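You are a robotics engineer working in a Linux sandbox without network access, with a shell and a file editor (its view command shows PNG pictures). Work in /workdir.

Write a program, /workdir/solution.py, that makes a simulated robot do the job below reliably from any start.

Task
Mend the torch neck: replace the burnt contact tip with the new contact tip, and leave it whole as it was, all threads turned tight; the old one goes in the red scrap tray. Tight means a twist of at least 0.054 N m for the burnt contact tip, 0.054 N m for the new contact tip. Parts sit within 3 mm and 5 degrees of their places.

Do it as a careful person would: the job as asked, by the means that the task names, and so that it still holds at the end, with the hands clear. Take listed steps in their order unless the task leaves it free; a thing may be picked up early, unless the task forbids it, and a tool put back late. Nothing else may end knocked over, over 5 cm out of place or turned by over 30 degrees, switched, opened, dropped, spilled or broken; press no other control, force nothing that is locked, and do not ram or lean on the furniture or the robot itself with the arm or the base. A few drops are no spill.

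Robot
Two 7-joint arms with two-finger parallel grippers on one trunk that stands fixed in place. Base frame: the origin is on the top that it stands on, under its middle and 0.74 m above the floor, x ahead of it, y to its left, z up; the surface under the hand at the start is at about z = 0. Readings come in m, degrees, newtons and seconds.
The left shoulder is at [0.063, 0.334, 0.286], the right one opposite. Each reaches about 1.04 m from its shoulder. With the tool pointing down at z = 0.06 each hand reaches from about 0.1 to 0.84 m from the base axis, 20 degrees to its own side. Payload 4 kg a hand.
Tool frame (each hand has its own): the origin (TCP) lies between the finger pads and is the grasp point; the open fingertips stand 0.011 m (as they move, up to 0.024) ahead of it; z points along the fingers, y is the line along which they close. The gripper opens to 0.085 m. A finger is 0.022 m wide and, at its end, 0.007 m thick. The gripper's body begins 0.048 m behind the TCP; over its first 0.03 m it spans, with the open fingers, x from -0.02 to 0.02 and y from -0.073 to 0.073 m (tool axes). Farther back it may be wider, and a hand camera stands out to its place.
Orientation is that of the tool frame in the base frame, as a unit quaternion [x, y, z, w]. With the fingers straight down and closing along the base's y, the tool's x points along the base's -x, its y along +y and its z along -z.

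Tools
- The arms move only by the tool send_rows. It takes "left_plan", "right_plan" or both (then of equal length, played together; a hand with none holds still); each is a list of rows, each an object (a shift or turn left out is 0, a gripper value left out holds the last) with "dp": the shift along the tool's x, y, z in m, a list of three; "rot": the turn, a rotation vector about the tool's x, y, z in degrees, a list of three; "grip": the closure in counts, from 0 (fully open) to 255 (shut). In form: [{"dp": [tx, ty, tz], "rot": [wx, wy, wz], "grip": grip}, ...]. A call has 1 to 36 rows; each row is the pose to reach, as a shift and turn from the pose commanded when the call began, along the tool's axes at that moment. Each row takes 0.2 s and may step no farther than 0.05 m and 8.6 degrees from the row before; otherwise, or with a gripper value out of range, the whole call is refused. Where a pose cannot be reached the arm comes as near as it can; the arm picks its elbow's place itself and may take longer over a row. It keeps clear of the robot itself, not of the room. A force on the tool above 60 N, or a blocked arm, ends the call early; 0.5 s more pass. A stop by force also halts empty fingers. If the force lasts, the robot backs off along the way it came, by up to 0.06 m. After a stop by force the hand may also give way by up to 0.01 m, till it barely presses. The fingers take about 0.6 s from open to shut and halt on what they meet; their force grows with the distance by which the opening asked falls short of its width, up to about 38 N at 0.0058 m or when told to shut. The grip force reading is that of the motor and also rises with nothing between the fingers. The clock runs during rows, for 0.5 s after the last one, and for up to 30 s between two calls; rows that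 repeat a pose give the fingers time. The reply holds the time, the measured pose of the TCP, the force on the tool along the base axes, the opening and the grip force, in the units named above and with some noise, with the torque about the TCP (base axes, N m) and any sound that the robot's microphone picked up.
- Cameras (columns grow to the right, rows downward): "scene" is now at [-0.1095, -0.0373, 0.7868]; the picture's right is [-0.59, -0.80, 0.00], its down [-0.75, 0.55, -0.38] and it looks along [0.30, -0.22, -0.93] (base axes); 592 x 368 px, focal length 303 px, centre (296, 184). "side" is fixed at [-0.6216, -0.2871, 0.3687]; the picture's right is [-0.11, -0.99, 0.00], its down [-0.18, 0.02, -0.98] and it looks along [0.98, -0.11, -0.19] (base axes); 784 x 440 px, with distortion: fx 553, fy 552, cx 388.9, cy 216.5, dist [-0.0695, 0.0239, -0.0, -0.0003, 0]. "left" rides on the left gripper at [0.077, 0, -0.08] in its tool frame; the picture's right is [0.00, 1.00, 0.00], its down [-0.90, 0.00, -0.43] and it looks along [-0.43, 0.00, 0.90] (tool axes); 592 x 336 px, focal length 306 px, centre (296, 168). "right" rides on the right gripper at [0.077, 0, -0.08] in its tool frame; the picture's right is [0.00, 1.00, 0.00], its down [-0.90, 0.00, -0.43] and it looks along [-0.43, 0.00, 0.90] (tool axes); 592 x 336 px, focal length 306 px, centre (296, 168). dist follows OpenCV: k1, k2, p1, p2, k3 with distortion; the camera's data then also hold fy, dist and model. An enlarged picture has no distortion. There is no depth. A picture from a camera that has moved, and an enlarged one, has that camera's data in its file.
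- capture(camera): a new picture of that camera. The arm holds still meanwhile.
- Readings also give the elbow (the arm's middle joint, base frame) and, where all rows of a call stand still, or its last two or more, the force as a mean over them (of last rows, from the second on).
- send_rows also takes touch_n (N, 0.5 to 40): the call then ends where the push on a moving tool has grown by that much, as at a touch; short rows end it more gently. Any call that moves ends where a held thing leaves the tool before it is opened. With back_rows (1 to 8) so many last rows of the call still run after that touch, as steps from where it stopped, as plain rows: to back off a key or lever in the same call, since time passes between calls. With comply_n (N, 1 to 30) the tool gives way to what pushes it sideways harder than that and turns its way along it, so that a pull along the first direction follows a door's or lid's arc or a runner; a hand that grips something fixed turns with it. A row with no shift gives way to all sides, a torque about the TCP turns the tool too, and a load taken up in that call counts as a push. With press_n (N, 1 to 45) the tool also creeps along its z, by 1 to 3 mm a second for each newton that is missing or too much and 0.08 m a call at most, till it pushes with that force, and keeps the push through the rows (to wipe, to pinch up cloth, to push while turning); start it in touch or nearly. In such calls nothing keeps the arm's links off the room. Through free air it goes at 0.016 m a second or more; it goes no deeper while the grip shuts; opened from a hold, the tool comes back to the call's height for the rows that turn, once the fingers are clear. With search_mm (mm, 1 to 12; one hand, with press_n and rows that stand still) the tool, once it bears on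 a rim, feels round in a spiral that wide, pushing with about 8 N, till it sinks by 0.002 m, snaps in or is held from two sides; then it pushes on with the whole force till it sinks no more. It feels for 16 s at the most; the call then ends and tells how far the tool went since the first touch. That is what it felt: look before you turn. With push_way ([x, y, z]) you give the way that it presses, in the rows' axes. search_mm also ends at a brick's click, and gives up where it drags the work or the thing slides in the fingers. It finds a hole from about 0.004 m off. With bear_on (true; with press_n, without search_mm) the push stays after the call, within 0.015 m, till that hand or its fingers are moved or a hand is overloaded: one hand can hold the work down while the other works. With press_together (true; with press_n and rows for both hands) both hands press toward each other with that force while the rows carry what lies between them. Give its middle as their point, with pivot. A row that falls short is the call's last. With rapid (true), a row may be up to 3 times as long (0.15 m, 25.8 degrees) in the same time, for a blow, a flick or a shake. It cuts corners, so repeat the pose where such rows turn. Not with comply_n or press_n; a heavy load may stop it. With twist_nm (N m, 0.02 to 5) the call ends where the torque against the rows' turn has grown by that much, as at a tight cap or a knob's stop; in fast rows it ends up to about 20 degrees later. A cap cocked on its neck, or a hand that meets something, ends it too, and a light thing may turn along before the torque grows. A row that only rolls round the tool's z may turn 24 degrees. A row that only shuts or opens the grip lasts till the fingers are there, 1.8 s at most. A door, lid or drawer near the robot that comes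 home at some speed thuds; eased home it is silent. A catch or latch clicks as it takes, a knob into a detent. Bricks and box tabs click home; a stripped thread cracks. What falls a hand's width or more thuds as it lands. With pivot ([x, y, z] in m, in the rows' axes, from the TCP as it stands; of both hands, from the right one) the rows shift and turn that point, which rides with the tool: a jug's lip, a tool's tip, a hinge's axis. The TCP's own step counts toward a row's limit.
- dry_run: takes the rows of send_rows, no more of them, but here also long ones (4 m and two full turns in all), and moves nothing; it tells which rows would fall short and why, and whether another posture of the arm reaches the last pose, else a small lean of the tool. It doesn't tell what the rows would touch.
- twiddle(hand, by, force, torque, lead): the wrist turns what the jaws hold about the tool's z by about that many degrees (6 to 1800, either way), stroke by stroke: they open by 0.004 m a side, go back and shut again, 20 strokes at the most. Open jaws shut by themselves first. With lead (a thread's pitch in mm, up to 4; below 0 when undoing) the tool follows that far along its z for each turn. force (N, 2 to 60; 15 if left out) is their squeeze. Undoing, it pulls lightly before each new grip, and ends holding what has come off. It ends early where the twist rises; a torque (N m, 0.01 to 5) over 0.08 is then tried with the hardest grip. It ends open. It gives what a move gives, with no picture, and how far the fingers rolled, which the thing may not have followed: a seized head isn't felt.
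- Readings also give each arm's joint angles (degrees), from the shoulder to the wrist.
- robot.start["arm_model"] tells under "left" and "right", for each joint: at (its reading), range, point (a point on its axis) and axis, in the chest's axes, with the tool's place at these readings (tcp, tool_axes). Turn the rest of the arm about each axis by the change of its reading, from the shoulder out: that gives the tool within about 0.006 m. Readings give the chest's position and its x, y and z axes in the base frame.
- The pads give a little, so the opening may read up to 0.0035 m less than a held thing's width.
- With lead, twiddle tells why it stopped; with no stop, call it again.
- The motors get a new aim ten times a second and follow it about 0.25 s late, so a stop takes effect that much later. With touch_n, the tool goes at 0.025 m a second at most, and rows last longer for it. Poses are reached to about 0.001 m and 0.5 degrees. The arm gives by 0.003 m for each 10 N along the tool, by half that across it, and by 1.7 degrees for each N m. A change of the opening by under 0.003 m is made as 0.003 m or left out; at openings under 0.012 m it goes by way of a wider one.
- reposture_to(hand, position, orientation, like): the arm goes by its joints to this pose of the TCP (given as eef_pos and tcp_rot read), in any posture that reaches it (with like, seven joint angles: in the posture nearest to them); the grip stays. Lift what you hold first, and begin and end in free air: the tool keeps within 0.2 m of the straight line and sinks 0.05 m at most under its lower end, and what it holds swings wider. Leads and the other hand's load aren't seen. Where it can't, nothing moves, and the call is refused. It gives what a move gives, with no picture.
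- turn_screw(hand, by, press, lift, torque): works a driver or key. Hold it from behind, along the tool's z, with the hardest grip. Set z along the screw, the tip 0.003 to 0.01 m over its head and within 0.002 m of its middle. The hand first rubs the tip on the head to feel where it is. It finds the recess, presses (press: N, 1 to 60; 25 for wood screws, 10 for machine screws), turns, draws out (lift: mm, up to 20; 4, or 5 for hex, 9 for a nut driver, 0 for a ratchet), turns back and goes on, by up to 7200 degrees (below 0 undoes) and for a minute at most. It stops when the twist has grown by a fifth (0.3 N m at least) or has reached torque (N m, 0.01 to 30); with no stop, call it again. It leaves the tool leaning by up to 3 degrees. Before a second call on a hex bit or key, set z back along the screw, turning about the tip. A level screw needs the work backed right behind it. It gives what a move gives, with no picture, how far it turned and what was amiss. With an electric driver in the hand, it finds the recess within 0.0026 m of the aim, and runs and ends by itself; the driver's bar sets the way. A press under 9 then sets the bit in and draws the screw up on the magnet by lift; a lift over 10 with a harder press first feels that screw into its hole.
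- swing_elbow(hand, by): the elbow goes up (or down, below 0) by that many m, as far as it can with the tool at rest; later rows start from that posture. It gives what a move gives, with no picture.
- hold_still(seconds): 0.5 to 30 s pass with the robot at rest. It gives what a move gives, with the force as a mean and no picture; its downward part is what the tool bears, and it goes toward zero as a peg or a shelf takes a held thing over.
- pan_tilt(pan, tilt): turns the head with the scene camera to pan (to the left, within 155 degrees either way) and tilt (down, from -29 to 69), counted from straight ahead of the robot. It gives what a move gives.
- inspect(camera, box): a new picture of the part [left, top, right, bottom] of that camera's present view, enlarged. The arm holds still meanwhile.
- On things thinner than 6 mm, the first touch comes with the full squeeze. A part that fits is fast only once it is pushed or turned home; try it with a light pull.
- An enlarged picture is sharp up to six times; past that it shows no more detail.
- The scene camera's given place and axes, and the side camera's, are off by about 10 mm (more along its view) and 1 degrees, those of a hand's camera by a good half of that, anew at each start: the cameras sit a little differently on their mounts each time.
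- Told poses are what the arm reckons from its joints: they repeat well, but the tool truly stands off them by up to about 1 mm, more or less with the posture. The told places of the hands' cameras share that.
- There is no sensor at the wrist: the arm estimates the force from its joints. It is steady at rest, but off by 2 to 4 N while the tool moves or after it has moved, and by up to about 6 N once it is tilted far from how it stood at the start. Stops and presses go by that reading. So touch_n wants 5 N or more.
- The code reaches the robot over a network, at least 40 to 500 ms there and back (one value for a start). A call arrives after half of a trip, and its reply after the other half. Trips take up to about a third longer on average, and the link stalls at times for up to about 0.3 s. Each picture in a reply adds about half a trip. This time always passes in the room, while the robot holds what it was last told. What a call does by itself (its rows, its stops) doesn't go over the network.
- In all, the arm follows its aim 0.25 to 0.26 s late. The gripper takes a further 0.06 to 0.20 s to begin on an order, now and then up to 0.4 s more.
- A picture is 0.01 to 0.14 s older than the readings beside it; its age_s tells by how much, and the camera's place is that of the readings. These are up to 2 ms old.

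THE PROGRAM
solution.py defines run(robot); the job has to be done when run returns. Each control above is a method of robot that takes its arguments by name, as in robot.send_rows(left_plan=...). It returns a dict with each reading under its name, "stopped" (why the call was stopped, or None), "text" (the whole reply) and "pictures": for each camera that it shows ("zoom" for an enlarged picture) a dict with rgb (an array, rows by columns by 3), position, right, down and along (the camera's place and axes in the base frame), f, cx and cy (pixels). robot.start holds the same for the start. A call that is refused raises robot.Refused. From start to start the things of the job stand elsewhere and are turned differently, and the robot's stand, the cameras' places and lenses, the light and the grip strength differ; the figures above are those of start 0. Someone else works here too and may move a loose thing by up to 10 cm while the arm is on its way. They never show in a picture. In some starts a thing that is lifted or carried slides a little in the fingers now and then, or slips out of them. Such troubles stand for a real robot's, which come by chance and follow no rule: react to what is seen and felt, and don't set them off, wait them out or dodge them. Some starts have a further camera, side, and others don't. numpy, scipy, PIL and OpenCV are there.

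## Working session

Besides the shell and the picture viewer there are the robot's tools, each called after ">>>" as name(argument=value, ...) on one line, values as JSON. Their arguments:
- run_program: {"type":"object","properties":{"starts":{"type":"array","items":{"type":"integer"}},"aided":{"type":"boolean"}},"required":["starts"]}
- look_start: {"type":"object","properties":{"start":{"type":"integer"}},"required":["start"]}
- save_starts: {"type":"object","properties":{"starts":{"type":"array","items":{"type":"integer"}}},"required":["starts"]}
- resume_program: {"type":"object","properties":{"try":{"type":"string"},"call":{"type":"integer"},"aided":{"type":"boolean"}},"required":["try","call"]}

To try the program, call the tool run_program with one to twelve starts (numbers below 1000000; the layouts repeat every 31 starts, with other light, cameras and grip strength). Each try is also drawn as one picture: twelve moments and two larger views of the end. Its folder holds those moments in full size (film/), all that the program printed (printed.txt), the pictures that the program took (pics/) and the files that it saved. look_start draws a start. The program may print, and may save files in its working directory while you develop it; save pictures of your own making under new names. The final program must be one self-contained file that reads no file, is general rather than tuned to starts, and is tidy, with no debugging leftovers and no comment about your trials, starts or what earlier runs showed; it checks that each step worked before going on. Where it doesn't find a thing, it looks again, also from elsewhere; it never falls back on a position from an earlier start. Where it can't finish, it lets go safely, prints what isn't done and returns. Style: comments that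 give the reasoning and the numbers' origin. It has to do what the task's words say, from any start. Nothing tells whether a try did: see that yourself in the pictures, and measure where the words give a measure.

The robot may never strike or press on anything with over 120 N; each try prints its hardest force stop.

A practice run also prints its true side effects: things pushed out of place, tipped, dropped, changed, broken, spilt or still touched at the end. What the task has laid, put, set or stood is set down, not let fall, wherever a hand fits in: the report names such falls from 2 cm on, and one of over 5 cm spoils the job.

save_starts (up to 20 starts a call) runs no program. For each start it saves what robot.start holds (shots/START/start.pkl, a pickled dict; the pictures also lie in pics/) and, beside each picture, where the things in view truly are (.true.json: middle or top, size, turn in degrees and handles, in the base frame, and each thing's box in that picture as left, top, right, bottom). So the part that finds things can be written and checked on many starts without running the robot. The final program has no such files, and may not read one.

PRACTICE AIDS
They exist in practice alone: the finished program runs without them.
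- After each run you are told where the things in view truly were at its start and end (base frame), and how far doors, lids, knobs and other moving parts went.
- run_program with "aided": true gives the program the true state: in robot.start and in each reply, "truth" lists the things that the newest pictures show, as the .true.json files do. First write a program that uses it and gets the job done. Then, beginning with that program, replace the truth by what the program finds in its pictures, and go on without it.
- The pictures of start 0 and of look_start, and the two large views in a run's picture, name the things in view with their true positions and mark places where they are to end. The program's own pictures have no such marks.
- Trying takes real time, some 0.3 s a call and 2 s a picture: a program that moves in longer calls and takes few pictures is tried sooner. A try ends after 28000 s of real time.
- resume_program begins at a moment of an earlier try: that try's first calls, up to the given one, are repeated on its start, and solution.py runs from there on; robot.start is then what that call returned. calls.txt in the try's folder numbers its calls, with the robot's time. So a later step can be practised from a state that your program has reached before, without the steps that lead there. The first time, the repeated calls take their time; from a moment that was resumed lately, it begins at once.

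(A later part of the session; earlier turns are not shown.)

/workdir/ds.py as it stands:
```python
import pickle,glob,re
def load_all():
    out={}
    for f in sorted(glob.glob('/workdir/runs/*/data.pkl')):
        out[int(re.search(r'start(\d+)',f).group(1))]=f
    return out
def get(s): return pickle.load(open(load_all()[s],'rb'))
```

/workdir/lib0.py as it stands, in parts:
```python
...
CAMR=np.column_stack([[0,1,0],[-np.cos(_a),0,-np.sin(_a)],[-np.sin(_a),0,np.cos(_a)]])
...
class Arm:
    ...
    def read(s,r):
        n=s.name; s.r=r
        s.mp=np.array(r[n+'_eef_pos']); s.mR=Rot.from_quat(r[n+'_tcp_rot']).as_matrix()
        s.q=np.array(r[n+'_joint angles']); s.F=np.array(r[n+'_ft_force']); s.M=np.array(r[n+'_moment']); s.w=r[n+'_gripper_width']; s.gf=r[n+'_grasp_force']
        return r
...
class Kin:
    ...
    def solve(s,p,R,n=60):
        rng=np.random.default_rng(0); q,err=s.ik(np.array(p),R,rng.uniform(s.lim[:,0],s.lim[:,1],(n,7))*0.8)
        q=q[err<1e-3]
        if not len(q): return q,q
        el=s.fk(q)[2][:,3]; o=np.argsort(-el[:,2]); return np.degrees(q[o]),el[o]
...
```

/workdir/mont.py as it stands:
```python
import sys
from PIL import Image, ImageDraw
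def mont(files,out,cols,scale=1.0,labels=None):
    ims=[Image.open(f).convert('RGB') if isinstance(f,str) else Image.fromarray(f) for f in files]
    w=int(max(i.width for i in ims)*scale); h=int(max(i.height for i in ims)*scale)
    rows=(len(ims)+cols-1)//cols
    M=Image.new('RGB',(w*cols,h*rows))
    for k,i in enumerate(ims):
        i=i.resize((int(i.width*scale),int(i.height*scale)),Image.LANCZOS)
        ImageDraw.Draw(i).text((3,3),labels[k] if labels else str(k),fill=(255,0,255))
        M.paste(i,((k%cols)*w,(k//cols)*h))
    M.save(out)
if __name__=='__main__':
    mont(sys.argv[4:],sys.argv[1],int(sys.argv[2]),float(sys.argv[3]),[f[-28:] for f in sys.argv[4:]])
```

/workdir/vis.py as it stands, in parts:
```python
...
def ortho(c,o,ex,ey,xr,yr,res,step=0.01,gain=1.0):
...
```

View /workdir/v/a.png

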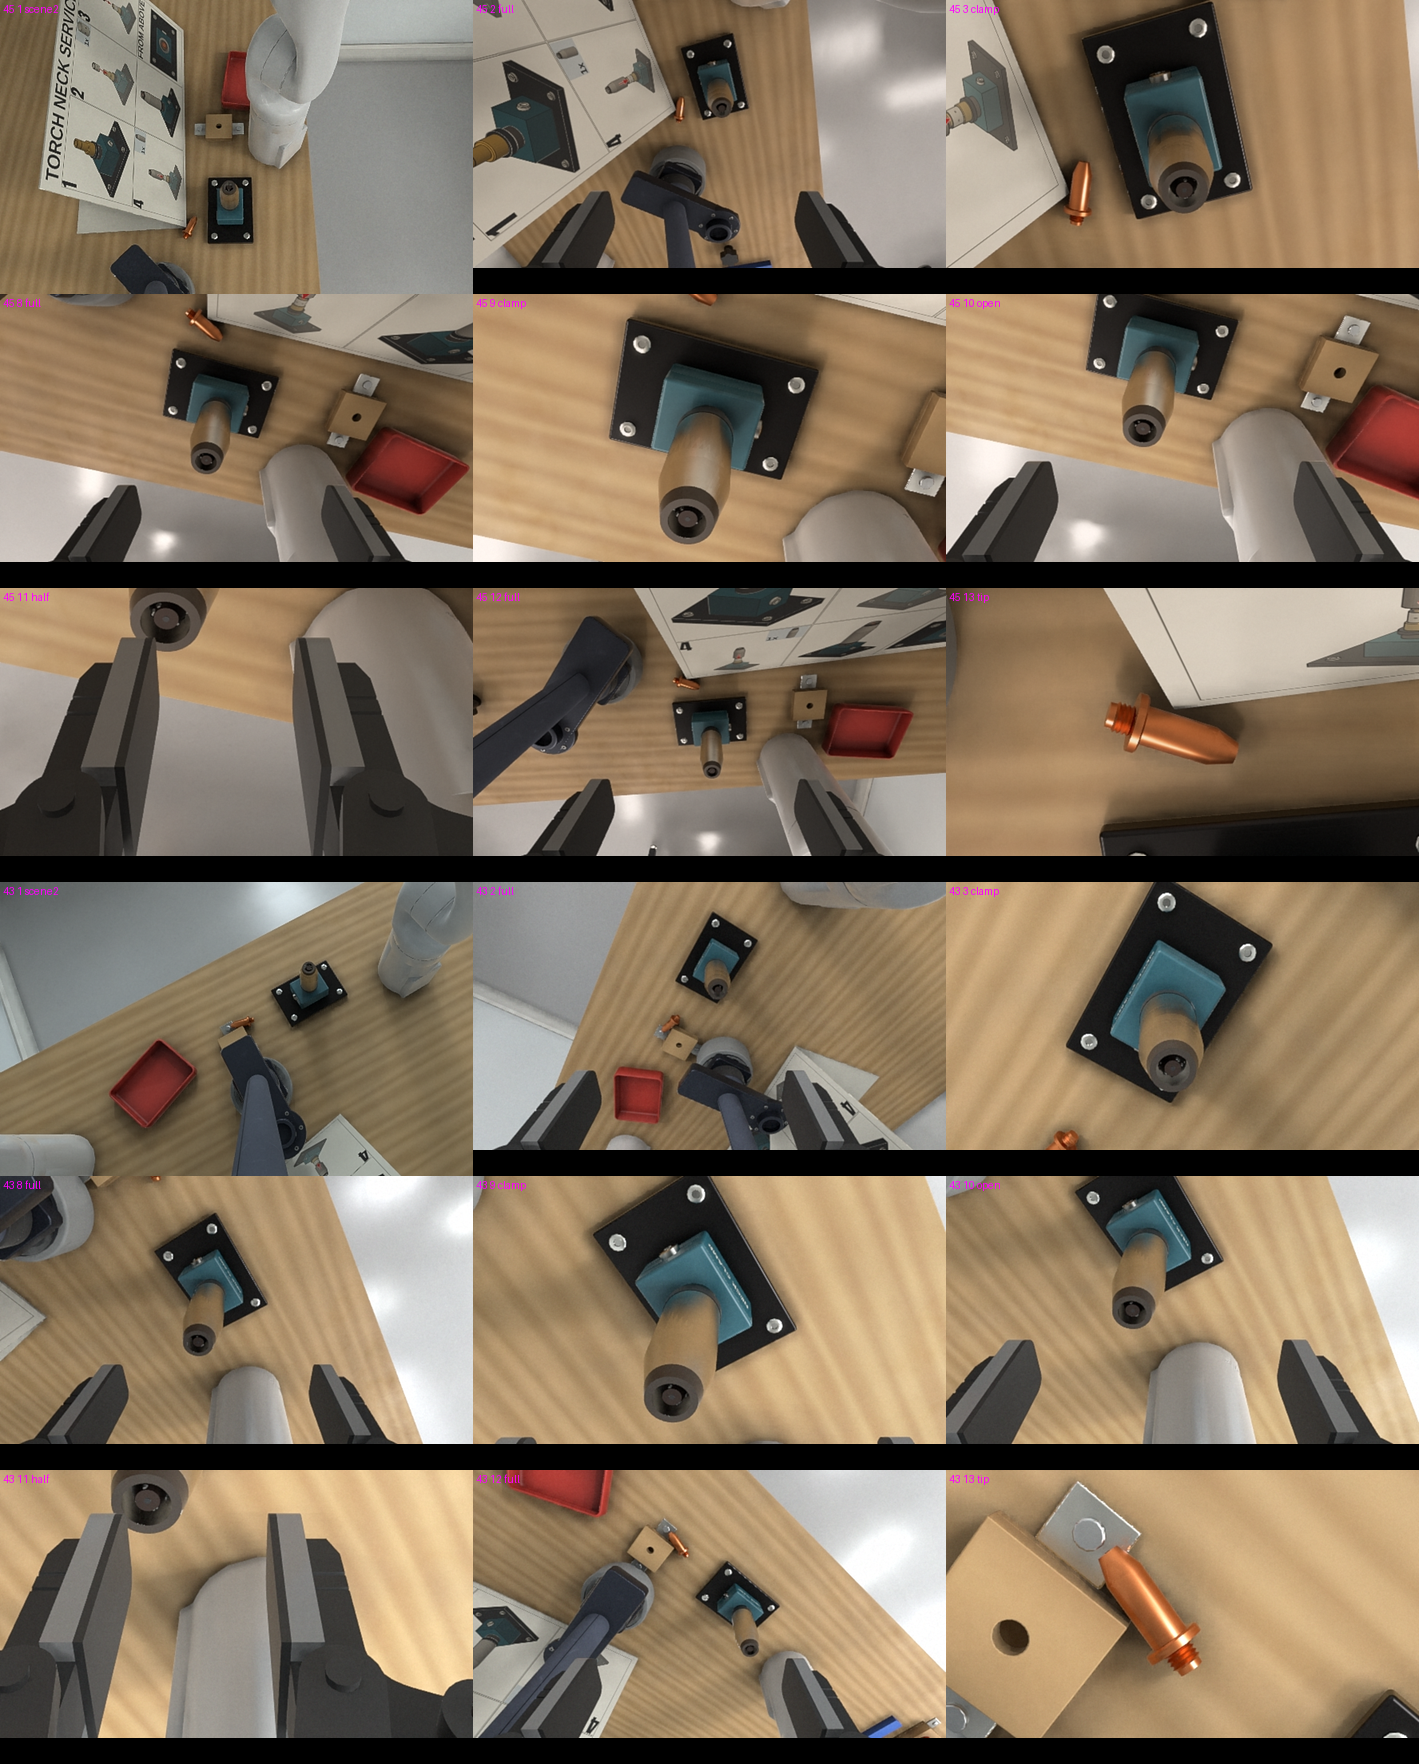

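>>> run_program(starts=[31,32,33,36,37,39,40,41,42,44,46,48], aided=true)

```text
start 31: the program ran to its end; ended at 34 s after 34 calls; force stops 0; side effects: none; picture: runs/015_start31/film.png
truly, at the start (base frame, m): new contact tip middle [0.113, -0.144, 0.008], turned -159.0 degrees; torch nozzle middle [0.025, -0.18, 0.103], turned -45.0 degrees; scrap top [0.205, -0.433, 0.004], turned -39.0 degrees; leaflet middle [0.355, -0.051, 0.133], turned -28.0 degrees; red scrap tray middle [0.205, -0.433, 0.013], turned -39.0 degrees
truly, at the end (base frame, m): new contact tip middle [0.113, -0.144, 0.008], turned -159.0 degrees; torch nozzle middle [0.025, -0.18, 0.103], turned -45.0 degrees; burnt contact tip middle [0.025, -0.18, 0.119], turned -45.0 degrees; scrap top [0.205, -0.433, 0.004], turned -39.0 degrees; leaflet middle [0.355, -0.051, 0.133], turned -28.0 degrees; red scrap tray middle [0.205, -0.433, 0.013], turned -39.0 degrees

start 32: the program ran to its end; ended at 42 s after 34 calls; force stops 0; side effects: none; picture: runs/015_start32/film.png
truly, at the start (base frame, m): new contact tip middle [0.017, -0.12, 0.008], turned -90.0 degrees; torch nozzle middle [0.11, -0.155, 0.103], turned 90.0 degrees; scrap top [0.018, 0.151, 0.004], turned 108.0 degrees
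truly, at the end (base frame, m): new contact tip middle [0.017, -0.12, 0.008], turned -90.0 degrees; torch nozzle middle [0.11, -0.155, 0.103], turned 90.0 degrees; burnt contact tip middle [0.11, -0.155, 0.119], turned 90.0 degrees; scrap top [0.018, 0.151, 0.004], turned 108.0 degrees; leaflet middle [-0.194, -0.117, 0.133], turned 100.0 degrees; star knob middle [0.04, -0.535, 0.016], turned 90.0 degrees; clamp bar middle [0.04, -0.61, 0.007], turned 88.0 degrees; red scrap tray middle [0.018, 0.151, 0.013], turned 108.0 degrees

start 33: the program ran to its end; ended at 42 s after 34 calls; force stops 0; side effects: none; picture: runs/015_start33/film.png
truly, at the start (base frame, m): new contact tip middle [0.075, -0.241, 0.008], turned -145.0 degrees; torch nozzle middle [0.025, -0.18, 0.103], turned -45.0 degrees; scrap top [0.311, -0.32, 0.004], turned -45.0 degrees; leaflet middle [0.32, 0.0, 0.133], turned -29.0 degrees; red scrap tray middle [0.311, -0.32, 0.013], turned -45.0 degrees
truly, at the end (base frame, m): new contact tip middle [0.075, -0.241, 0.008], turned -145.0 degrees; torch nozzle middle [0.025, -0.18, 0.103], turned -45.0 degrees; burnt contact tip middle [0.025, -0.18, 0.119], turned -45.0 degrees; leaflet middle [0.32, 0.0, 0.133], turned -29.0 degrees; red scrap tray middle [0.311, -0.32, 0.013], turned -45.0 degrees

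start 36: the program ran to its end; ended at 38 s after 34 calls; force stops 0; side effects: none; picture: runs/015_start36/film.png
truly, at the start (base frame, m): new contact tip middle [0.037, -0.08, 0.008], turned 124.0 degrees; torch nozzle middle [0.025, -0.18, 0.103], turned -45.0 degrees; scrap top [0.255, -0.395, 0.004], turned -31.0 degrees; leaflet middle [0.419, -0.125, 0.133], turned -27.0 degrees; red scrap tray middle [0.255, -0.395, 0.013], turned -31.0 degrees
truly, at the end (base frame, m): new contact tip middle [0.037, -0.08, 0.008], turned 124.0 degrees; torch nozzle middle [0.025, -0.18, 0.103], turned -45.0 degrees; burnt contact tip middle [0.025, -0.18, 0.119], turned -45.0 degrees; scrap top [0.255, -0.395, 0.004], turned -31.0 degrees; leaflet middle [0.419, -0.125, 0.133], turned -27.0 degrees; red scrap tray middle [0.255, -0.395, 0.013], turned -31.0 degrees

start 37: the program ran to its end; ended at 39 s after 34 calls; force stops 0; side effects: none; picture: runs/015_start37/film.png
truly, at the start (base frame, m): new contact tip middle [0.204, -0.048, 0.008], turned -88.0 degrees; torch nozzle middle [0.11, -0.155, 0.103], turned 90.0 degrees; scrap top [0.062, 0.141, 0.004], turned 96.0 degrees
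truly, at the end (base frame, m): new contact tip middle [0.204, -0.048, 0.008], turned -88.0 degrees; torch nozzle middle [0.11, -0.155, 0.103], turned 90.0 degrees; burnt contact tip middle [0.11, -0.155, 0.119], turned 90.0 degrees; scrap top [0.062, 0.141, 0.004], turned 96.0 degrees; star knob middle [0.04, -0.535, 0.016], turned 90.0 degrees; clamp bar middle [0.04, -0.61, 0.007], turned 88.0 degrees; red scrap tray middle [0.062, 0.141, 0.013], turned 96.0 degrees

start 39: the program ran to its end; ended at 38 s after 34 calls; force stops 0; side effects: none; picture: runs/015_start39/film.png
truly, at the start (base frame, m): new contact tip middle [0.199, -0.363, 0.008], turned -122.0 degrees; torch nozzle middle [0.025, -0.18, 0.103], turned -45.0 degrees; scrap top [0.264, -0.477, 0.004], turned -37.0 degrees; leaflet middle [0.337, -0.083, 0.133], turned -64.0 degrees; red scrap tray middle [0.264, -0.477, 0.013], turned -37.0 degrees
truly, at the end (base frame, m): new contact tip middle [0.199, -0.363, 0.008], turned -122.0 degrees; torch nozzle middle [0.025, -0.18, 0.103], turned -45.0 degrees; burnt contact tip middle [0.025, -0.18, 0.119], turned -45.0 degrees; scrap top [0.264, -0.477, 0.004], turned -37.0 degrees; leaflet middle [0.337, -0.083, 0.133], turned -64.0 degrees; red scrap tray middle [0.264, -0.477, 0.013], turned -37.0 degrees

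start 40: the program ran to its end; ended at 46 s after 34 calls; force stops 0; side effects: none; picture: runs/015_start40/film.png
truly, at the start (base frame, m): new contact tip middle [0.209, -0.349, 0.008], turned -127.0 degrees; torch nozzle middle [0.025, -0.18, 0.103], turned -45.0 degrees; scrap top [0.277, -0.452, 0.004], turned -65.0 degrees; leaflet middle [0.296, -0.024, 0.133], turned -35.0 degrees; red scrap tray middle [0.277, -0.452, 0.013], turned -65.0 degrees
truly, at the end (base frame, m): new contact tip middle [0.209, -0.349, 0.008], turned -127.0 degrees; torch nozzle middle [0.025, -0.18, 0.103], turned -45.0 degrees; burnt contact tip middle [0.025, -0.18, 0.119], turned -45.0 degrees; scrap top [0.277, -0.452, 0.004], turned -65.0 degrees; leaflet middle [0.296, -0.024, 0.133], turned -35.0 degrees; red scrap tray middle [0.277, -0.452, 0.013], turned -65.0 degrees

start 41: the program ran to its end; ended at 36 s after 34 calls; force stops 0; side effects: none; picture: runs/015_start41/film.png
truly, at the start (base frame, m): new contact tip middle [0.198, 0.055, 0.008], turned 43.0 degrees; torch nozzle middle [0.16, -0.105, 0.103], turned 90.0 degrees; scrap top [0.158, 0.216, 0.004], turned 85.0 degrees; red scrap tray middle [0.158, 0.216, 0.013], turned 85.0 degrees
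truly, at the end (base frame, m): new contact tip middle [0.198, 0.055, 0.008], turned 43.0 degrees; torch nozzle middle [0.16, -0.105, 0.103], turned 90.0 degrees; burnt contact tip middle [0.16, -0.105, 0.119], turned 90.0 degrees; scrap top [0.158, 0.216, 0.004], turned 85.0 degrees; red scrap tray middle [0.158, 0.216, 0.013], turned 85.0 degrees; clamp bar middle [0.09, -0.56, 0.007], turned 88.0 degrees

start 42: the program ran to its end; ended at 39 s after 34 calls; force stops 0; side effects: none; picture: runs/015_start42/film.png
truly, at the start (base frame, m): new contact tip middle [0.179, -0.048, 0.008], turned -154.0 degrees; torch nozzle middle [0.11, -0.155, 0.103], turned 90.0 degrees; scrap top [0.177, 0.196, 0.004], turned 81.0 degrees
truly, at the end (base frame, m): new contact tip middle [0.179, -0.048, 0.008], turned -154.0 degrees; torch nozzle middle [0.11, -0.155, 0.103], turned 90.0 degrees; burnt contact tip middle [0.11, -0.155, 0.119], turned 90.0 degrees; scrap top [0.177, 0.196, 0.004], turned 81.0 degrees; star knob middle [0.04, -0.535, 0.016], turned 90.0 degrees; clamp bar middle [0.04, -0.61, 0.007], turned 88.0 degrees; red scrap tray middle [0.177, 0.196, 0.013], turned 81.0 degrees; leaflet middle [-0.185, -0.105, 0.133], turned 98.0 degrees

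start 44: the program ran to its end; ended at 40 s after 34 calls; force stops 0; side effects: none; picture: runs/015_start44/film.png
truly, at the start (base frame, m): new contact tip middle [0.02, -0.085, 0.008], turned 150.0 degrees; torch nozzle middle [0.025, -0.18, 0.103], turned -45.0 degrees; scrap top [0.2, -0.368, 0.004], turned -55.0 degrees; leaflet middle [0.367, -0.168, 0.133], turned -60.0 degrees; red scrap tray middle [0.2, -0.368, 0.013], turned -55.0 degrees
truly, at the end (base frame, m): new contact tip middle [0.02, -0.085, 0.008], turned 150.0 degrees; torch nozzle middle [0.025, -0.18, 0.103], turned -45.0 degrees; burnt contact tip middle [0.025, -0.18, 0.119], turned -45.0 degrees; scrap top [0.2, -0.368, 0.004], turned -55.0 degrees; leaflet middle [0.367, -0.168, 0.133], turned -60.0 degrees; red scrap tray middle [0.2, -0.368, 0.013], turned -55.0 degrees

start 46: the program ran to its end; ended at 37 s after 34 calls; force stops 0; side effects: none; picture: runs/015_start46/film.png
truly, at the start (base frame, m): new contact tip middle [0.063, -0.107, 0.008], turned -127.0 degrees; torch nozzle middle [0.025, -0.18, 0.103], turned -45.0 degrees; scrap top [0.241, -0.402, 0.004], turned -67.0 degrees; leaflet middle [0.287, -0.179, 0.133], turned -46.0 degrees; red scrap tray middle [0.241, -0.402, 0.013], turned -67.0 degrees
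truly, at the end (base frame, m): new contact tip middle [0.063, -0.107, 0.008], turned -127.0 degrees; torch nozzle middle [0.025, -0.18, 0.103], turned -45.0 degrees; burnt contact tip middle [0.025, -0.18, 0.119], turned -45.0 degrees; scrap top [0.241, -0.402, 0.004], turned -67.0 degrees; leaflet middle [0.287, -0.179, 0.133], turned -46.0 degrees; red scrap tray middle [0.241, -0.402, 0.013], turned -67.0 degrees

start 48: the program ran to its end; ended at 47 s after 34 calls; force stops 0; side effects: none; picture: runs/015_start48/film.png
truly, at the start (base frame, m): new contact tip middle [0.022, -0.088, 0.008], turned -34.0 degrees; torch nozzle middle [0.025, -0.18, 0.103], turned -45.0 degrees; scrap top [0.267, -0.413, 0.004], turned -35.0 degrees; leaflet middle [0.298, -0.111, 0.133], turned -42.0 degrees; red scrap tray middle [0.267, -0.413, 0.013], turned -35.0 degrees
truly, at the end (base frame, m): new contact tip middle [0.022, -0.088, 0.008], turned -34.0 degrees; torch nozzle middle [0.025, -0.18, 0.103], turned -45.0 degrees; burnt contact tip middle [0.025, -0.18, 0.119], turned -45.0 degrees; scrap top [0.267, -0.413, 0.004], turned -35.0 degrees; leaflet middle [0.298, -0.111, 0.133], turned -42.0 degrees
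```

>>> run_program(starts=[49,50,51,52,53,54,55,56,58,59,60,61], aided=true)

```text
start 49: the program ran to its end; ended at 33 s after 34 calls; force stops 0; side effects: none; picture: runs/016_start49/film.png
truly, at the start (base frame, m): new contact tip middle [0.084, 0.073, 0.008], turned -78.0 degrees; torch nozzle middle [0.11, -0.155, 0.103], turned 90.0 degrees; scrap top [0.014, 0.203, 0.004], turned 80.0 degrees
truly, at the end (base frame, m): new contact tip middle [0.084, 0.073, 0.008], turned -78.0 degrees; torch nozzle middle [0.11, -0.155, 0.103], turned 90.0 degrees; burnt contact tip middle [0.11, -0.155, 0.119], turned 90.0 degrees; scrap top [0.014, 0.203, 0.004], turned 80.0 degrees; star knob middle [0.04, -0.535, 0.016], turned 90.0 degrees; clamp bar middle [0.04, -0.61, 0.007], turned 88.0 degrees; red scrap tray middle [0.014, 0.203, 0.013], turned 80.0 degrees; leaflet middle [-0.218, 0.001, 0.133], turned 78.0 degrees

start 50: the program ran to its end; ended at 37 s after 34 calls; force stops 0; side effects: none; picture: runs/016_start50/film.png
truly, at the start (base frame, m): new contact tip middle [0.179, -0.357, 0.008], turned -125.0 degrees; torch nozzle middle [0.025, -0.18, 0.103], turned -45.0 degrees; scrap top [0.291, -0.457, 0.004], turned -19.0 degrees; leaflet middle [0.361, -0.147, 0.133], turned -61.0 degrees; red scrap tray middle [0.291, -0.457, 0.013], turned -19.0 degrees
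truly, at the end (base frame, m): new contact tip middle [0.179, -0.357, 0.008], turned -125.0 degrees; torch nozzle middle [0.025, -0.18, 0.103], turned -45.0 degrees; burnt contact tip middle [0.025, -0.18, 0.119], turned -45.0 degrees; scrap top [0.291, -0.457, 0.004], turned -19.0 degrees; leaflet middle [0.361, -0.147, 0.133], turned -61.0 degrees; red scrap tray middle [0.291, -0.457, 0.013], turned -19.0 degrees

start 51: the program ran to its end; ended at 39 s after 34 calls; force stops 0; side effects: none; picture: runs/016_start51/film.png
truly, at the start (base frame, m): new contact tip middle [0.059, -0.223, 0.017], turned -58.0 degrees; torch nozzle middle [0.025, -0.18, 0.103], turned -45.0 degrees; scrap top [0.227, -0.389, 0.004], turned -64.0 degrees; leaflet middle [0.386, -0.068, 0.133], turned -24.0 degrees; red scrap tray middle [0.227, -0.389, 0.013], turned -64.0 degrees
truly, at the end (base frame, m): new contact tip middle [0.059, -0.223, 0.017], turned -58.0 degrees; torch nozzle middle [0.025, -0.18, 0.103], turned -45.0 degrees; burnt contact tip middle [0.025, -0.18, 0.119], turned -45.0 degrees; scrap top [0.227, -0.389, 0.004], turned -64.0 degrees; leaflet middle [0.386, -0.068, 0.133], turned -24.0 degrees; red scrap tray middle [0.227, -0.389, 0.013], turned -64.0 degrees

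start 52: the program ran to its end; ended at 46 s after 34 calls; force stops 0; side effects: none; picture: runs/016_start52/film.png
truly, at the start (base frame, m): new contact tip middle [0.099, -0.264, 0.008], turned -120.0 degrees; torch nozzle middle [0.025, -0.18, 0.103], turned -45.0 degrees; scrap top [0.256, -0.426, 0.004], turned -35.0 degrees; leaflet middle [0.419, -0.147, 0.133], turned -64.0 degrees; red scrap tray middle [0.256, -0.426, 0.013], turned -35.0 degrees
truly, at the end (base frame, m): new contact tip middle [0.099, -0.264, 0.008], turned -120.0 degrees; torch nozzle middle [0.025, -0.18, 0.103], turned -45.0 degrees; burnt contact tip middle [0.025, -0.18, 0.119], turned -45.0 degrees; scrap top [0.256, -0.426, 0.004], turned -35.0 degrees; leaflet middle [0.419, -0.147, 0.133], turned -64.0 degrees; red scrap tray middle [0.256, -0.426, 0.013], turned -35.0 degrees

start 53: the program ran to its end; ended at 34 s after 34 calls; force stops 0; side effects: none; picture: runs/016_start53/film.png
truly, at the start (base frame, m): new contact tip middle [0.087, -0.097, 0.008], turned -11.0 degrees; torch nozzle middle [0.11, -0.205, 0.103], turned 90.0 degrees; scrap top [0.089, 0.133, 0.004], turned 56.0 degrees
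truly, at the end (base frame, m): new contact tip middle [0.087, -0.097, 0.008], turned -11.0 degrees; torch nozzle middle [0.11, -0.205, 0.103], turned 90.0 degrees; burnt contact tip middle [0.11, -0.205, 0.119], turned 90.0 degrees; scrap top [0.089, 0.133, 0.004], turned 56.0 degrees; star knob middle [0.04, -0.585, 0.016], turned 90.0 degrees; red scrap tray middle [0.089, 0.133, 0.013], turned 56.0 degrees; clamp bar middle [0.04, -0.66, 0.007], turned 88.0 degrees; leaflet middle [-0.225, 0.027, 0.133], turned 76.0 degrees

start 54: the program ran to its end; ended at 43 s after 34 calls; force stops 0; side effects: none; picture: runs/016_start54/film.png
truly, at the start (base frame, m): new contact tip middle [0.031, -0.105, 0.011], turned 3.0 degrees; torch nozzle middle [0.025, -0.18, 0.103], turned -45.0 degrees; scrap top [0.28, -0.445, 0.004], turned -24.0 degrees; red scrap tray middle [0.28, -0.445, 0.013], turned -24.0 degrees; leaflet middle [0.275, -0.028, 0.133], turned -48.0 degrees
truly, at the end (base frame, m): new contact tip middle [0.031, -0.105, 0.011], turned 3.0 degrees; torch nozzle middle [0.025, -0.18, 0.103], turned -45.0 degrees; burnt contact tip middle [0.025, -0.18, 0.119], turned -45.0 degrees; scrap top [0.28, -0.445, 0.004], turned -24.0 degrees; leaflet middle [0.275, -0.028, 0.133], turned -48.0 degrees

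start 55: the program ran to its end; ended at 43 s after 34 calls; force stops 0; side effects: none; picture: runs/016_start55/film.png
truly, at the start (base frame, m): new contact tip middle [0.097, -0.1, 0.018], turned -157.0 degrees; torch nozzle middle [0.11, -0.055, 0.103], turned 90.0 degrees; scrap top [0.194, 0.092, 0.004], turned 85.0 degrees; red scrap tray middle [0.194, 0.092, 0.013], turned 85.0 degrees
truly, at the end (base frame, m): new contact tip middle [0.097, -0.1, 0.018], turned -157.0 degrees; torch nozzle middle [0.11, -0.055, 0.103], turned 90.0 degrees; burnt contact tip middle [0.11, -0.055, 0.119], turned 90.0 degrees; scrap top [0.194, 0.092, 0.004], turned 85.0 degrees; red scrap tray middle [0.194, 0.092, 0.013], turned 85.0 degrees; clamp bar middle [0.04, -0.51, 0.007], turned 88.0 degrees; star knob middle [0.04, -0.435, 0.016], turned 90.0 degrees; leaflet middle [-0.218, 0.035, 0.133], turned 84.0 degrees

start 56: the program ran to its end; ended at 34 s after 34 calls; force stops 0; side effects: none; picture: runs/016_start56/film.png
truly, at the start (base frame, m): new contact tip middle [0.139, -0.137, 0.018], turned -101.0 degrees; torch nozzle middle [0.11, -0.155, 0.103], turned 90.0 degrees; scrap top [0.123, 0.146, 0.004], turned 103.0 degrees
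truly, at the end (base frame, m): new contact tip middle [0.139, -0.137, 0.018], turned -101.0 degrees; torch nozzle middle [0.11, -0.155, 0.103], turned 90.0 degrees; burnt contact tip middle [0.11, -0.155, 0.119], turned 90.0 degrees; scrap top [0.123, 0.146, 0.004], turned 103.0 degrees; star knob middle [0.04, -0.535, 0.016], turned 90.0 degrees; clamp bar middle [0.04, -0.61, 0.007], turned 88.0 degrees; red scrap tray middle [0.123, 0.146, 0.013], turned 103.0 degrees

start 58: the program ran to its end; ended at 48 s after 34 calls; force stops 0; side effects: none; picture: runs/016_start58/film.png
truly, at the start (base frame, m): new contact tip middle [0.099, 0.011, 0.008], turned -18.0 degrees; torch nozzle middle [0.11, -0.105, 0.103], turned 90.0 degrees; scrap top [0.007, 0.174, 0.004], turned 90.0 degrees
truly, at the end (base frame, m): new contact tip middle [0.099, 0.011, 0.008], turned -18.0 degrees; torch nozzle middle [0.11, -0.105, 0.103], turned 90.0 degrees; burnt contact tip middle [0.11, -0.105, 0.119], turned 90.0 degrees; scrap top [0.007, 0.174, 0.004], turned 90.0 degrees; clamp bar middle [0.04, -0.56, 0.007], turned 88.0 degrees; leaflet middle [-0.179, 0.016, 0.133], turned 84.0 degrees; star knob middle [0.04, -0.485, 0.016], turned 90.0 degrees; red scrap tray middle [0.007, 0.174, 0.013], turned 90.0 degrees

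start 59: the program ran to its end; ended at 45 s after 34 calls; force stops 0; side effects: none; picture: runs/016_start59/film.png
truly, at the start (base frame, m): new contact tip middle [0.135, -0.036, 0.011], turned 17.0 degrees; torch nozzle middle [0.11, -0.205, 0.103], turned 90.0 degrees; scrap top [0.129, 0.169, 0.004], turned 95.0 degrees
truly, at the end (base frame, m): new contact tip middle [0.135, -0.036, 0.011], turned 17.0 degrees; torch nozzle middle [0.11, -0.205, 0.103], turned 90.0 degrees; burnt contact tip middle [0.11, -0.205, 0.119], turned 90.0 degrees; scrap top [0.129, 0.169, 0.004], turned 95.0 degrees; star knob middle [0.04, -0.585, 0.016], turned 90.0 degrees; red scrap tray middle [0.129, 0.169, 0.013], turned 95.0 degrees; clamp bar middle [0.04, -0.66, 0.007], turned 88.0 degrees; leaflet middle [-0.185, -0.111, 0.133], turned 87.0 degrees

start 60: the program ran to its end; ended at 54 s after 34 calls; force stops 0; side effects: none; picture: runs/016_start60/film.png
truly, at the start (base frame, m): new contact tip middle [0.176, -0.364, 0.008], turned 50.0 degrees; torch nozzle middle [0.025, -0.18, 0.103], turned -45.0 degrees; scrap top [0.277, -0.398, 0.004], turned -58.0 degrees; leaflet middle [0.307, -0.148, 0.133], turned -47.0 degrees; red scrap tray middle [0.277, -0.398, 0.013], turned -58.0 degrees
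truly, at the end (base frame, m): new contact tip middle [0.176, -0.364, 0.008], turned 50.0 degrees; torch nozzle middle [0.025, -0.18, 0.103], turned -45.0 degrees; burnt contact tip middle [0.025, -0.18, 0.119], turned -45.0 degrees; scrap top [0.277, -0.398, 0.004], turned -58.0 degrees; leaflet middle [0.307, -0.148, 0.133], turned -47.0 degrees; red scrap tray middle [0.277, -0.398, 0.013], turned -58.0 degrees

start 61: the program ran to its end; ended at 32 s after 34 calls; force stops 0; side effects: none; picture: runs/016_start61/film.png
truly, at the start (base frame, m): new contact tip middle [0.019, -0.177, 0.008], turned -55.0 degrees; torch nozzle middle [0.11, -0.155, 0.103], turned 90.0 degrees; scrap top [0.135, 0.168, 0.004], turned 68.0 degrees
truly, at the end (base frame, m): new contact tip middle [0.019, -0.177, 0.008], turned -55.0 degrees; torch nozzle middle [0.11, -0.155, 0.103], turned 90.0 degrees; burnt contact tip middle [0.11, -0.155, 0.119], turned 90.0 degrees; scrap top [0.135, 0.168, 0.004], turned 68.0 degrees; star knob middle [0.04, -0.535, 0.016], turned 90.0 degrees; leaflet middle [-0.178, 0.003, 0.133], turned 86.0 degrees; clamp bar middle [0.04, -0.61, 0.007], turned 88.0 degrees; red scrap tray middle [0.135, 0.168, 0.013], turned 68.0 degrees
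```

```bash
cd /workdir
cat > t.py <<'E'
from ds import *
from mont import mont
from vis import *
ims=[];lab=[]
for s in load_all():
    d=get(s); c=d['log'][13]['cam']; P=np.array(d['truth']['new contact tip']['centre'])
    ims.append(ortho(c,P,[1,0,0],[0,-1,0],(-0.04,0.04),(-0.04,0.04),0.00036,0)); lab.append(f"{s}/{s%31}")
mont(ims,'v/a.png',8,1,lab)
E
python3 t.py
```

```text
(no output)
```

View /workdir/v/a.png

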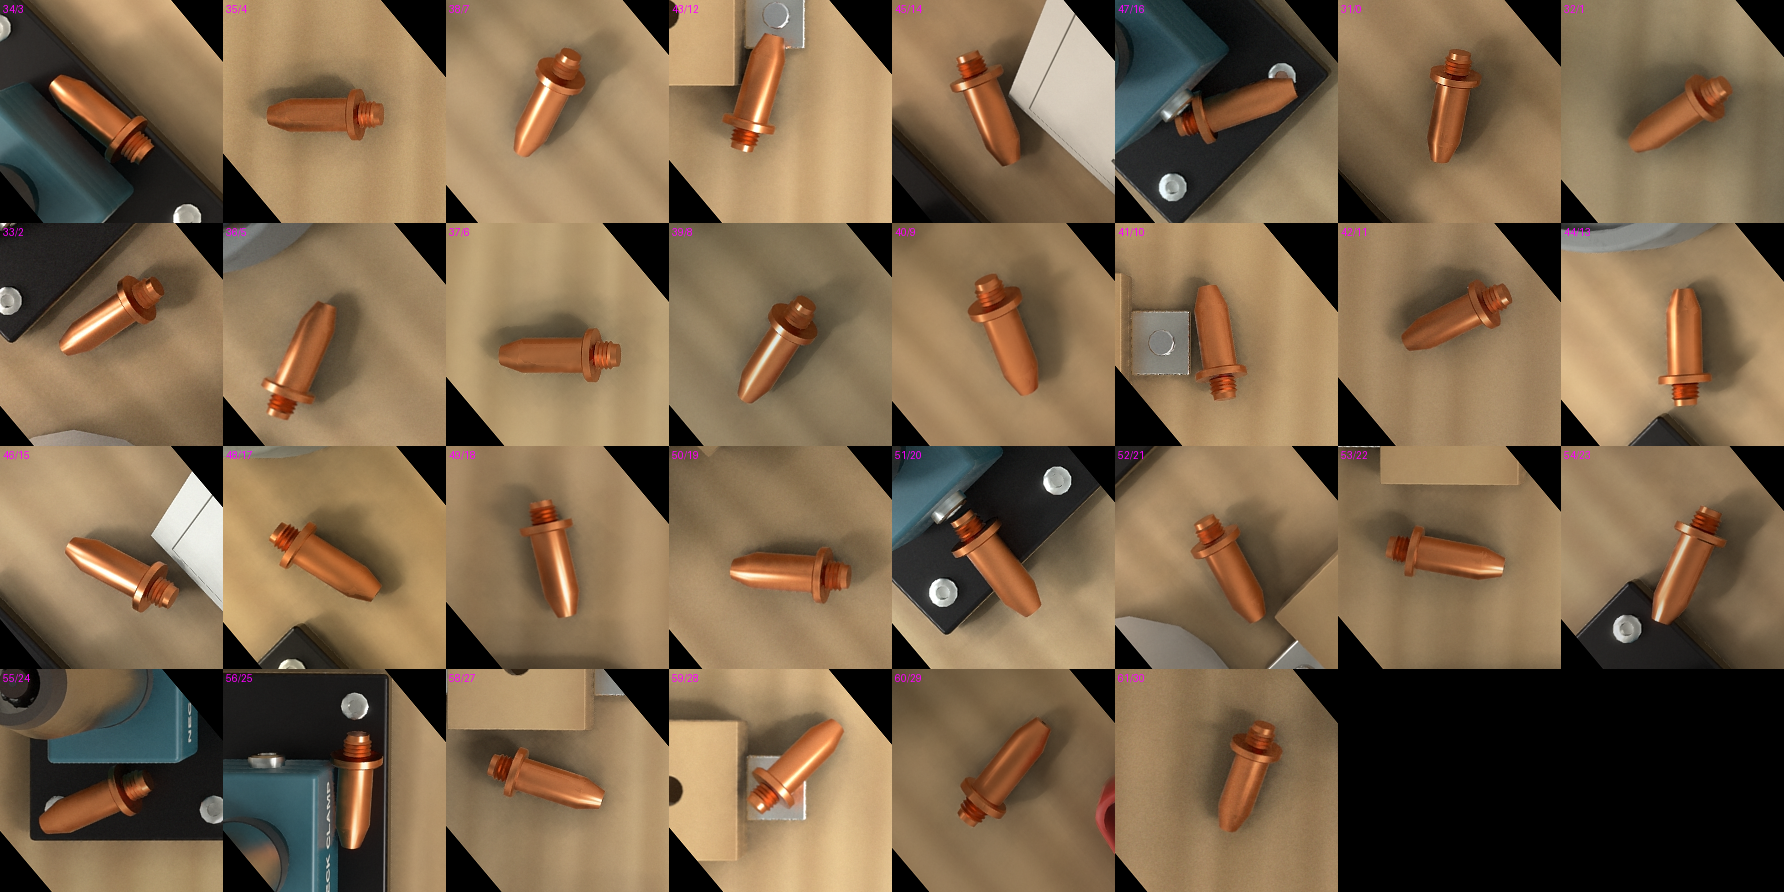

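```bash
cd /workdir; mkdir -p src; cat > src/a_geom.py <<'E'
import numpy as np
import cv2
from scipy.spatial.transform import Rotation

UP = np.array([0.0, 0.0, 1.0])


# ---------------------------------------------------------------- geometry

def unit(v):
    v = np.asarray(v, float)
    return v / np.linalg.norm(v)


def turn(axis, degrees):
    return Rotation.from_rotvec(unit(axis) * np.radians(degrees)).as_matrix()


def level(degrees):
    """The level unit vector with this bearing."""
    return np.array([np.cos(np.radians(degrees)), np.sin(np.radians(degrees)), 0.0])


def bearing(v):
    return np.degrees(np.arctan2(v[1], v[0]))


def angle_between(a, b):
    return np.degrees(np.arccos(np.clip(unit(a) @ unit(b), -1, 1)))


def frame(z, x):
    """Axes with this z, and with x as near to the given one as can be."""
    z = unit(z)
    x = unit(x - (x @ z) * z)
    return np.column_stack([x, np.cross(z, x), z])


def pointing_down(yaw):
    """Tool axes with the fingers straight down and the hand camera at this bearing."""
    return frame(-UP, level(yaw))


def any_frame(z):
    return frame(z, np.eye(3)[np.argmin(np.abs(z))])


def box(x0, x1, y0, y1, z0, z1):
    return np.array([[x, y, z] for x in (x0, x1) for y in (y0, y1) for z in (z0, z1)], float)


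def ring(radius, height, x=0.0, y=0.0, n=32):
    t = np.arange(n) * 2 * np.pi / n
    return np.column_stack([x + radius * np.cos(t), y + radius * np.sin(t), np.full(n, height)])


def lathe(sections):
    """Convex pieces of a turned part, from rows of (height, radius, height, radius)."""
    return [np.vstack([ring(r0, h0), ring(r1, h1)]) for h0, r0, h1, r1 in sections]


def place(points, pose):
    """Points of a thing that stands on the bench at pose = (x, y, yaw)."""
    return points @ turn(UP, pose[2]).T + [pose[0], pose[1], 0.0]
E
cat > t.py <<'E'
exec(open('src/a_geom.py').read())
from ds import *
import sys
np.set_printoptions(precision=2,suppress=True,linewidth=200)
class V:
    def __init__(s,e,mode):
        c=e['cam']; s.rgb=c['rgb']; s.f=c['f']; s.c=np.array([c['cx'],c['cy']]); s.C=c['position']; s.R=Rotation.from_matrix(np.column_stack([c['right'],c['down'],c['along']])).as_matrix(); s.e=e
        if mode:
            from lib0 import CAMR
            Rt=s.R@CAMR.T; s.C=e['p']+Rt@[0.077,0,-0.0805]
        s.lum=cv2.GaussianBlur(s.rgb.astype(np.float32).mean(2),(0,0),0.8)
    def proj(s,P,k):
        d=((P-s.C)@s.R-k[:3])@Rotation.from_rotvec(k[3:6]).as_matrix()
        return s.c+s.f*(1+k[6])*d[:,:2]/d[:,2:]
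def samp(img,uv):
    uv=(uv-0.5).astype(np.float32); return cv2.remap(img,uv[...,0],uv[...,1],cv2.INTER_LINEAR,borderMode=cv2.BORDER_CONSTANT,borderValue=np.nan)
def outline(uv,step=4):
    h=cv2.convexHull(uv.astype(np.float32),returnPoints=False)[:,0]; a=uv[h]; b=np.roll(a,-1,0); L=np.linalg.norm(b-a,axis=1); cum=np.r_[0,np.cumsum(L)]
    n=int(np.clip(cum[-1]/step,12,80)); t=(np.arange(n)+.5)*cum[-1]/n; i=np.searchsorted(cum,t)-1; w=(t-cum[i])/L[i]
    W=np.zeros((n,len(uv))); W[np.arange(n),h[i]]=1-w; W[np.arange(n),np.roll(h,-1)[i]]+=w
    nr=((b-a)/L[:,None])[i][:,::-1]*[1,-1]; nr*=np.sign(((W@uv-uv.mean(0))*nr).sum(1))[:,None]
    return W,nr
def inside(pts,uv,m=0):
    a=cv2.convexHull(uv.astype(np.float32))[:,0].astype(float); b=np.roll(a,-1,0); n=(b-a)[:,::-1]*[1,-1]; n/=np.linalg.norm(n,axis=1)[:,None]+1e-12; n*=np.sign(((a-a.mean(0))*n).sum(1))[:,None]
    return (pts@n.T-(a*n).sum(1)).max(1)<m
D0=np.array([0.06,0.04,0.010,0.049,0.029,0.0135,0.0055,0.142,0.0097,0.0112])
def model(d):
    ps=[(box(-d[0],d[0],-d[1],d[1],0,d[2]),-1)]
    ps+=[(ring(d[6],d[5],a*d[3],b*d[4],16),1) for a in(-1,1) for b in(-1,1)]
    ps+=[(np.vstack([ring(d[8],d[7]),ring(d[9],d[7]-0.006)]),-1)]
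    return ps
OCC=[box(-.029,.029,-.023,.023,.01,.05),np.vstack([ring(.016,.05),ring(.016,.12),ring(.012,.142)])]
def fit(views,x0,sig,free):
    x=x0.copy()
    for reach in (0.012,0.008,0.004,0.002,0.001,0.001):
        obs=[]
        for v in views:
            pcs=model(x[10:]); occ=[v.proj(place(o,x[7:10]),x) for o in OCC]
            for j,(P,pol) in enumerate(pcs):
                if reach>0.005 and j in(1,2,3,4): continue
                Pw=place(P,x[7:10]); uv=v.proj(Pw,x); W,n=outline(uv); p=W@uv; ok=np.ones(len(p),bool)
                if j<5:
                    for o in occ: ok&=~inside(p,o,3)
                px=v.f/np.linalg.norm(Pw.mean(0)-v.C); r=max(2,reach*px); t=np.linspace(-r,r,int(4*r)+1)
                g=pol*(samp(v.lum,p[:,None]+(t[None,:,None]-.5)*n[:,None])-samp(v.lum,p[:,None]+(t[None,:,None]+.5)*n[:,None]))
                ok&=~np.isnan(g).any(1); g=np.nan_to_num(g); k=g.argmax(1); ok&=(k>0)&(k<len(t)-1)&(g.max(1)>4); k=np.clip(k,1,len(t)-2); ar=np.arange(len(p))
                y0,y1,y2=g[ar,k-1],g[ar,k],g[ar,k+1]; off=t[k]+(t[1]-t[0])*0.5*(y0-y2)/np.minimum(y0-2*y1+y2,-1e-6)
                if ok.any(): obs.append((v,j,W[ok],n[ok],((p*n).sum(1)+off)[ok],px))
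        def res(x):
            pcs=[place(P,x[7:10]) for P,_ in model(x[10:])]
            return np.concatenate([(((W@v.proj(pcs[j],x))*n).sum(1)-tg)/px for v,j,W,n,tg,px in obs])
        r=res(x); J=np.column_stack([(res(x+np.eye(len(x))[i]*sig[i]*1e-2)-r)*100 for i in free]); dx=np.zeros(len(free)); s=reach/4
        for it in range(6):
            w=1/(1+((r+J@dx)/s)**2)/s**2/4
            dx=np.linalg.solve(J.T@(J*w[:,None])+np.eye(len(free)),-J.T@(w*r)-((x-x0)/sig)[free])
        x[free]+=dx*sig[free]
    r=res(x); return x,np.median(np.abs(r))
if __name__=='__main__':
  for mode in (0,1):
    out=[]
    for s in list(load_all())[:12]:
        d=get(s); T=d['truth']['torch nozzle']; views=[V(d['log'][i],mode) for i in (3,5,7,9)]
        x0=np.r_[np.zeros(7),T['centre'][:2],T['yaw'],D0]; sig=np.r_[[.005]*3,[.01]*3,.02,.005,.005,2,[.002]*10]
        free=[0,1,2,3,4,5,6,7,8,9,10,11,13,14,15,16,18,19]
        x,m=fit(views,x0,sig,free); out.append(np.r_[x[:3]*1e3,np.degrees(x[3:6]),x[6]*100,(x[7:9]-x0[7:9])*1e3,x[9]-x0[9],x[10:]*1e3,m*1e3]); print(s,out[-1])
    print('med',np.median(out,0)); print('std',np.std(out,0))
E
python3 t.py
```

```text
34 [ -2.11  -4.2    6.15  -0.     0.36   0.19   0.28  -1.1   -1.3   -0.11  59.44  38.72  10.    48.01  28.    12.99   5.2  142.    10.12  11.38   0.13]
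35 [  1.38   1.14  -4.08   0.62   0.07  -0.04  -1.2    2.08   0.91   0.11  59.62  39.44  10.    48.15  28.08  12.73   5.17 142.    10.08  11.3    0.13]
38 [  3.07  -3.99  -6.26  -0.34   0.22   0.11  -0.35   1.12  -0.53   0.11  59.56  39.19  10.    48.2   28.1   12.07   5.21 142.    10.06  11.38   0.1 ]
43 [  7.9   -1.53   1.74   0.03   0.23  -0.07   0.56  -0.45  -0.26   0.02  59.26  39.27  10.    47.88  27.95  12.98   5.23 142.    10.2   11.25   0.1 ]
45 [  3.11  -4.09   2.04   0.09   0.14   0.09   0.28   0.6   -0.19  -0.17  58.99  38.97  10.    47.93  27.93  12.1    5.19 142.     9.86  11.55   0.14]
47 [  0.18   1.49   7.09  -0.43  -0.11  -0.05   0.1   -0.38  -1.32   0.28  59.22  38.66  10.    47.75  27.92  13.76   5.17 142.    10.12  11.25   0.12]
31 [ -0.49   0.34 -12.11  -0.42   0.22   0.21  -0.74   0.25  -0.12   0.05  59.82  39.37  10.    48.33  28.18  12.01   5.12 142.    10.    11.53   0.14]
32 [ -2.51  -0.4   -6.3   -0.47  -0.2   -0.08  -0.18  -1.66   0.34  -0.03  59.29  39.34  10.    48.02  28.01  12.72   5.31 142.    10.1   11.25   0.09]
33 [  2.15   7.77  -0.64   0.48   0.34   0.14  -0.43  -0.2   -0.76  -0.3   59.66  39.36  10.    48.24  28.17  12.37   5.17 142.    10.12  11.42   0.1 ]
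36 [ -0.66  -8.26   2.75   0.88  -0.2   -0.1   -0.26  -1.42   0.74   0.08  59.19  39.1   10.    48.26  28.14  12.29   5.34 142.    10.06  11.38   0.12]
37 [ -2.78  -4.63   8.72   0.13  -0.41  -0.19  -0.88   0.14  -0.94  -0.8   59.97  39.84  10.    48.4   28.25  12.89   5.17 142.    10.57  11.31   0.14]
39 [ -0.46  -3.22   2.15   0.17  -0.5   -0.25  -0.84  -0.12   0.82  -0.25  59.68  39.36  10.    48.27  28.16  12.18   5.18 142.    10.17  11.36   0.12]
med [ -0.14  -2.38   1.89   0.06   0.11  -0.04  -0.31  -0.16  -0.23  -0.    59.5   39.31  10.    48.18  28.09  12.55   5.19 142.    10.11  11.37   0.12]
std [2.9  3.92 5.96 0.42 0.28 0.14 0.52 1.01 0.76 0.27 0.28 0.31 0.   0.19 0.11 0.5  0.06 0.   0.16 0.1  0.02]
34 [ -2.3878  -4.0837   6.1356  -0.0431   0.3891   0.2514  -0.039   -0.3176  -0.1172  -0.1646  59.6616  38.7741  10.      48.1032  28.0572  13.0589   5.2075 142.      10.1731  11.352    0.1349]
35 [  1.1234   1.6289  -4.743    0.743    0.0975   0.0072  -0.5163   1.3543   1.0146   0.0843  59.4218  39.3477  10.      47.9719  27.9864  12.8137   5.1673 142.      10.1762  11.2132   0.1099]
38 [  3.454   -4.3016  -6.9933  -0.447    0.1882  -0.0357  -0.6275   0.0828  -0.7842   0.2421  59.6904  39.3596  10.      48.4305  28.2399  12.06     5.235  142.      10.1643  11.458    0.1334]
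43 [  8.0801  -1.8008   1.0655   0.0034   0.2032  -0.0272   0.8512  -0.1026  -1.0253  -0.0184  59.2127  39.2751  10.      47.839   27.9346  13.1207   5.2231 142.      10.1979  11.2698   0.1035]
45 [  2.9321  -3.6381   2.7792   0.1596   0.1764   0.029    0.1109   0.8468   0.3153  -0.1058  59.0468  38.9745  10.      47.9283  27.9406  12.0882   5.1939 142.       9.9474  11.4224   0.1362]
47 [ -0.05     1.9486   5.1742  -0.3424  -0.0618   0.0341   0.9296  -0.1232  -0.7106   0.2409  59.2732  38.7075  10.      47.7749  27.9472  12.9458   5.1541 142.      10.0879  11.316    0.1586]
31 [ -0.6002   1.167  -11.2267  -0.3535   0.2458   0.2037  -1.1236   0.8763   0.3307   0.0707  59.9287  39.4863  10.      48.402   28.2096  12.0914   5.1232 142.      10.2456  11.3766   0.1262]
32 [ -2.7098  -0.3666  -6.8302  -0.4972  -0.1759   0.0076  -0.265   -0.8929  -0.0103  -0.1122  59.4429  39.4127  10.      48.1351  28.0989  12.5942   5.3151 142.      10.1986  11.2548   0.117 ]
33 [  2.0309   6.4084  -1.2328   0.4555   0.3262   0.2106  -0.2302  -0.7765  -0.1     -0.3669  59.7091  39.3193  10.      48.2036  28.1716  12.449    5.1784 142.      10.0709  11.4462   0.1301]
36 [ -0.5623  -8.2091   2.91     0.891   -0.2065  -0.1361  -0.1803  -0.5671   0.1832   0.1206  59.1042  39.084   10.      48.1819  28.1061  12.3941   5.3424 142.      10.0495  11.3625   0.1222]
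37 [ -2.6847  -4.8968   8.2177   0.1879  -0.399   -0.3298   0.2363  -0.2874  -0.2194  -0.6579  59.4024  39.3731  10.      47.9553  27.9731  12.9385   5.1117 142.      10.1531  11.401    0.1126]
39 [ -0.529   -3.2804   1.5938   0.1711  -0.4268  -0.4849  -0.4452   0.013    0.0334  -0.0099  59.5541  39.2357  10.      48.1203  28.0751  12.4147   5.1547 142.      10.1008  11.395    0.1413]
med [ -0.2895  -2.5406   1.3296   0.0815   0.1369   0.0074  -0.2053  -0.1129  -0.0552  -0.0141  59.4324  39.2972  10.      48.1117  28.0661  12.5216   5.1862 142.      10.1587  11.3696   0.1281]
std [2.9854 3.7789 5.7489 0.4342 0.2652 0.206  0.5623 0.6618 0.5336 0.2456 0.2553 0.2439 0.     0.1954 0.1028 0.3729 0.0676 0.     0.0787 0.0745 0.0147]
```

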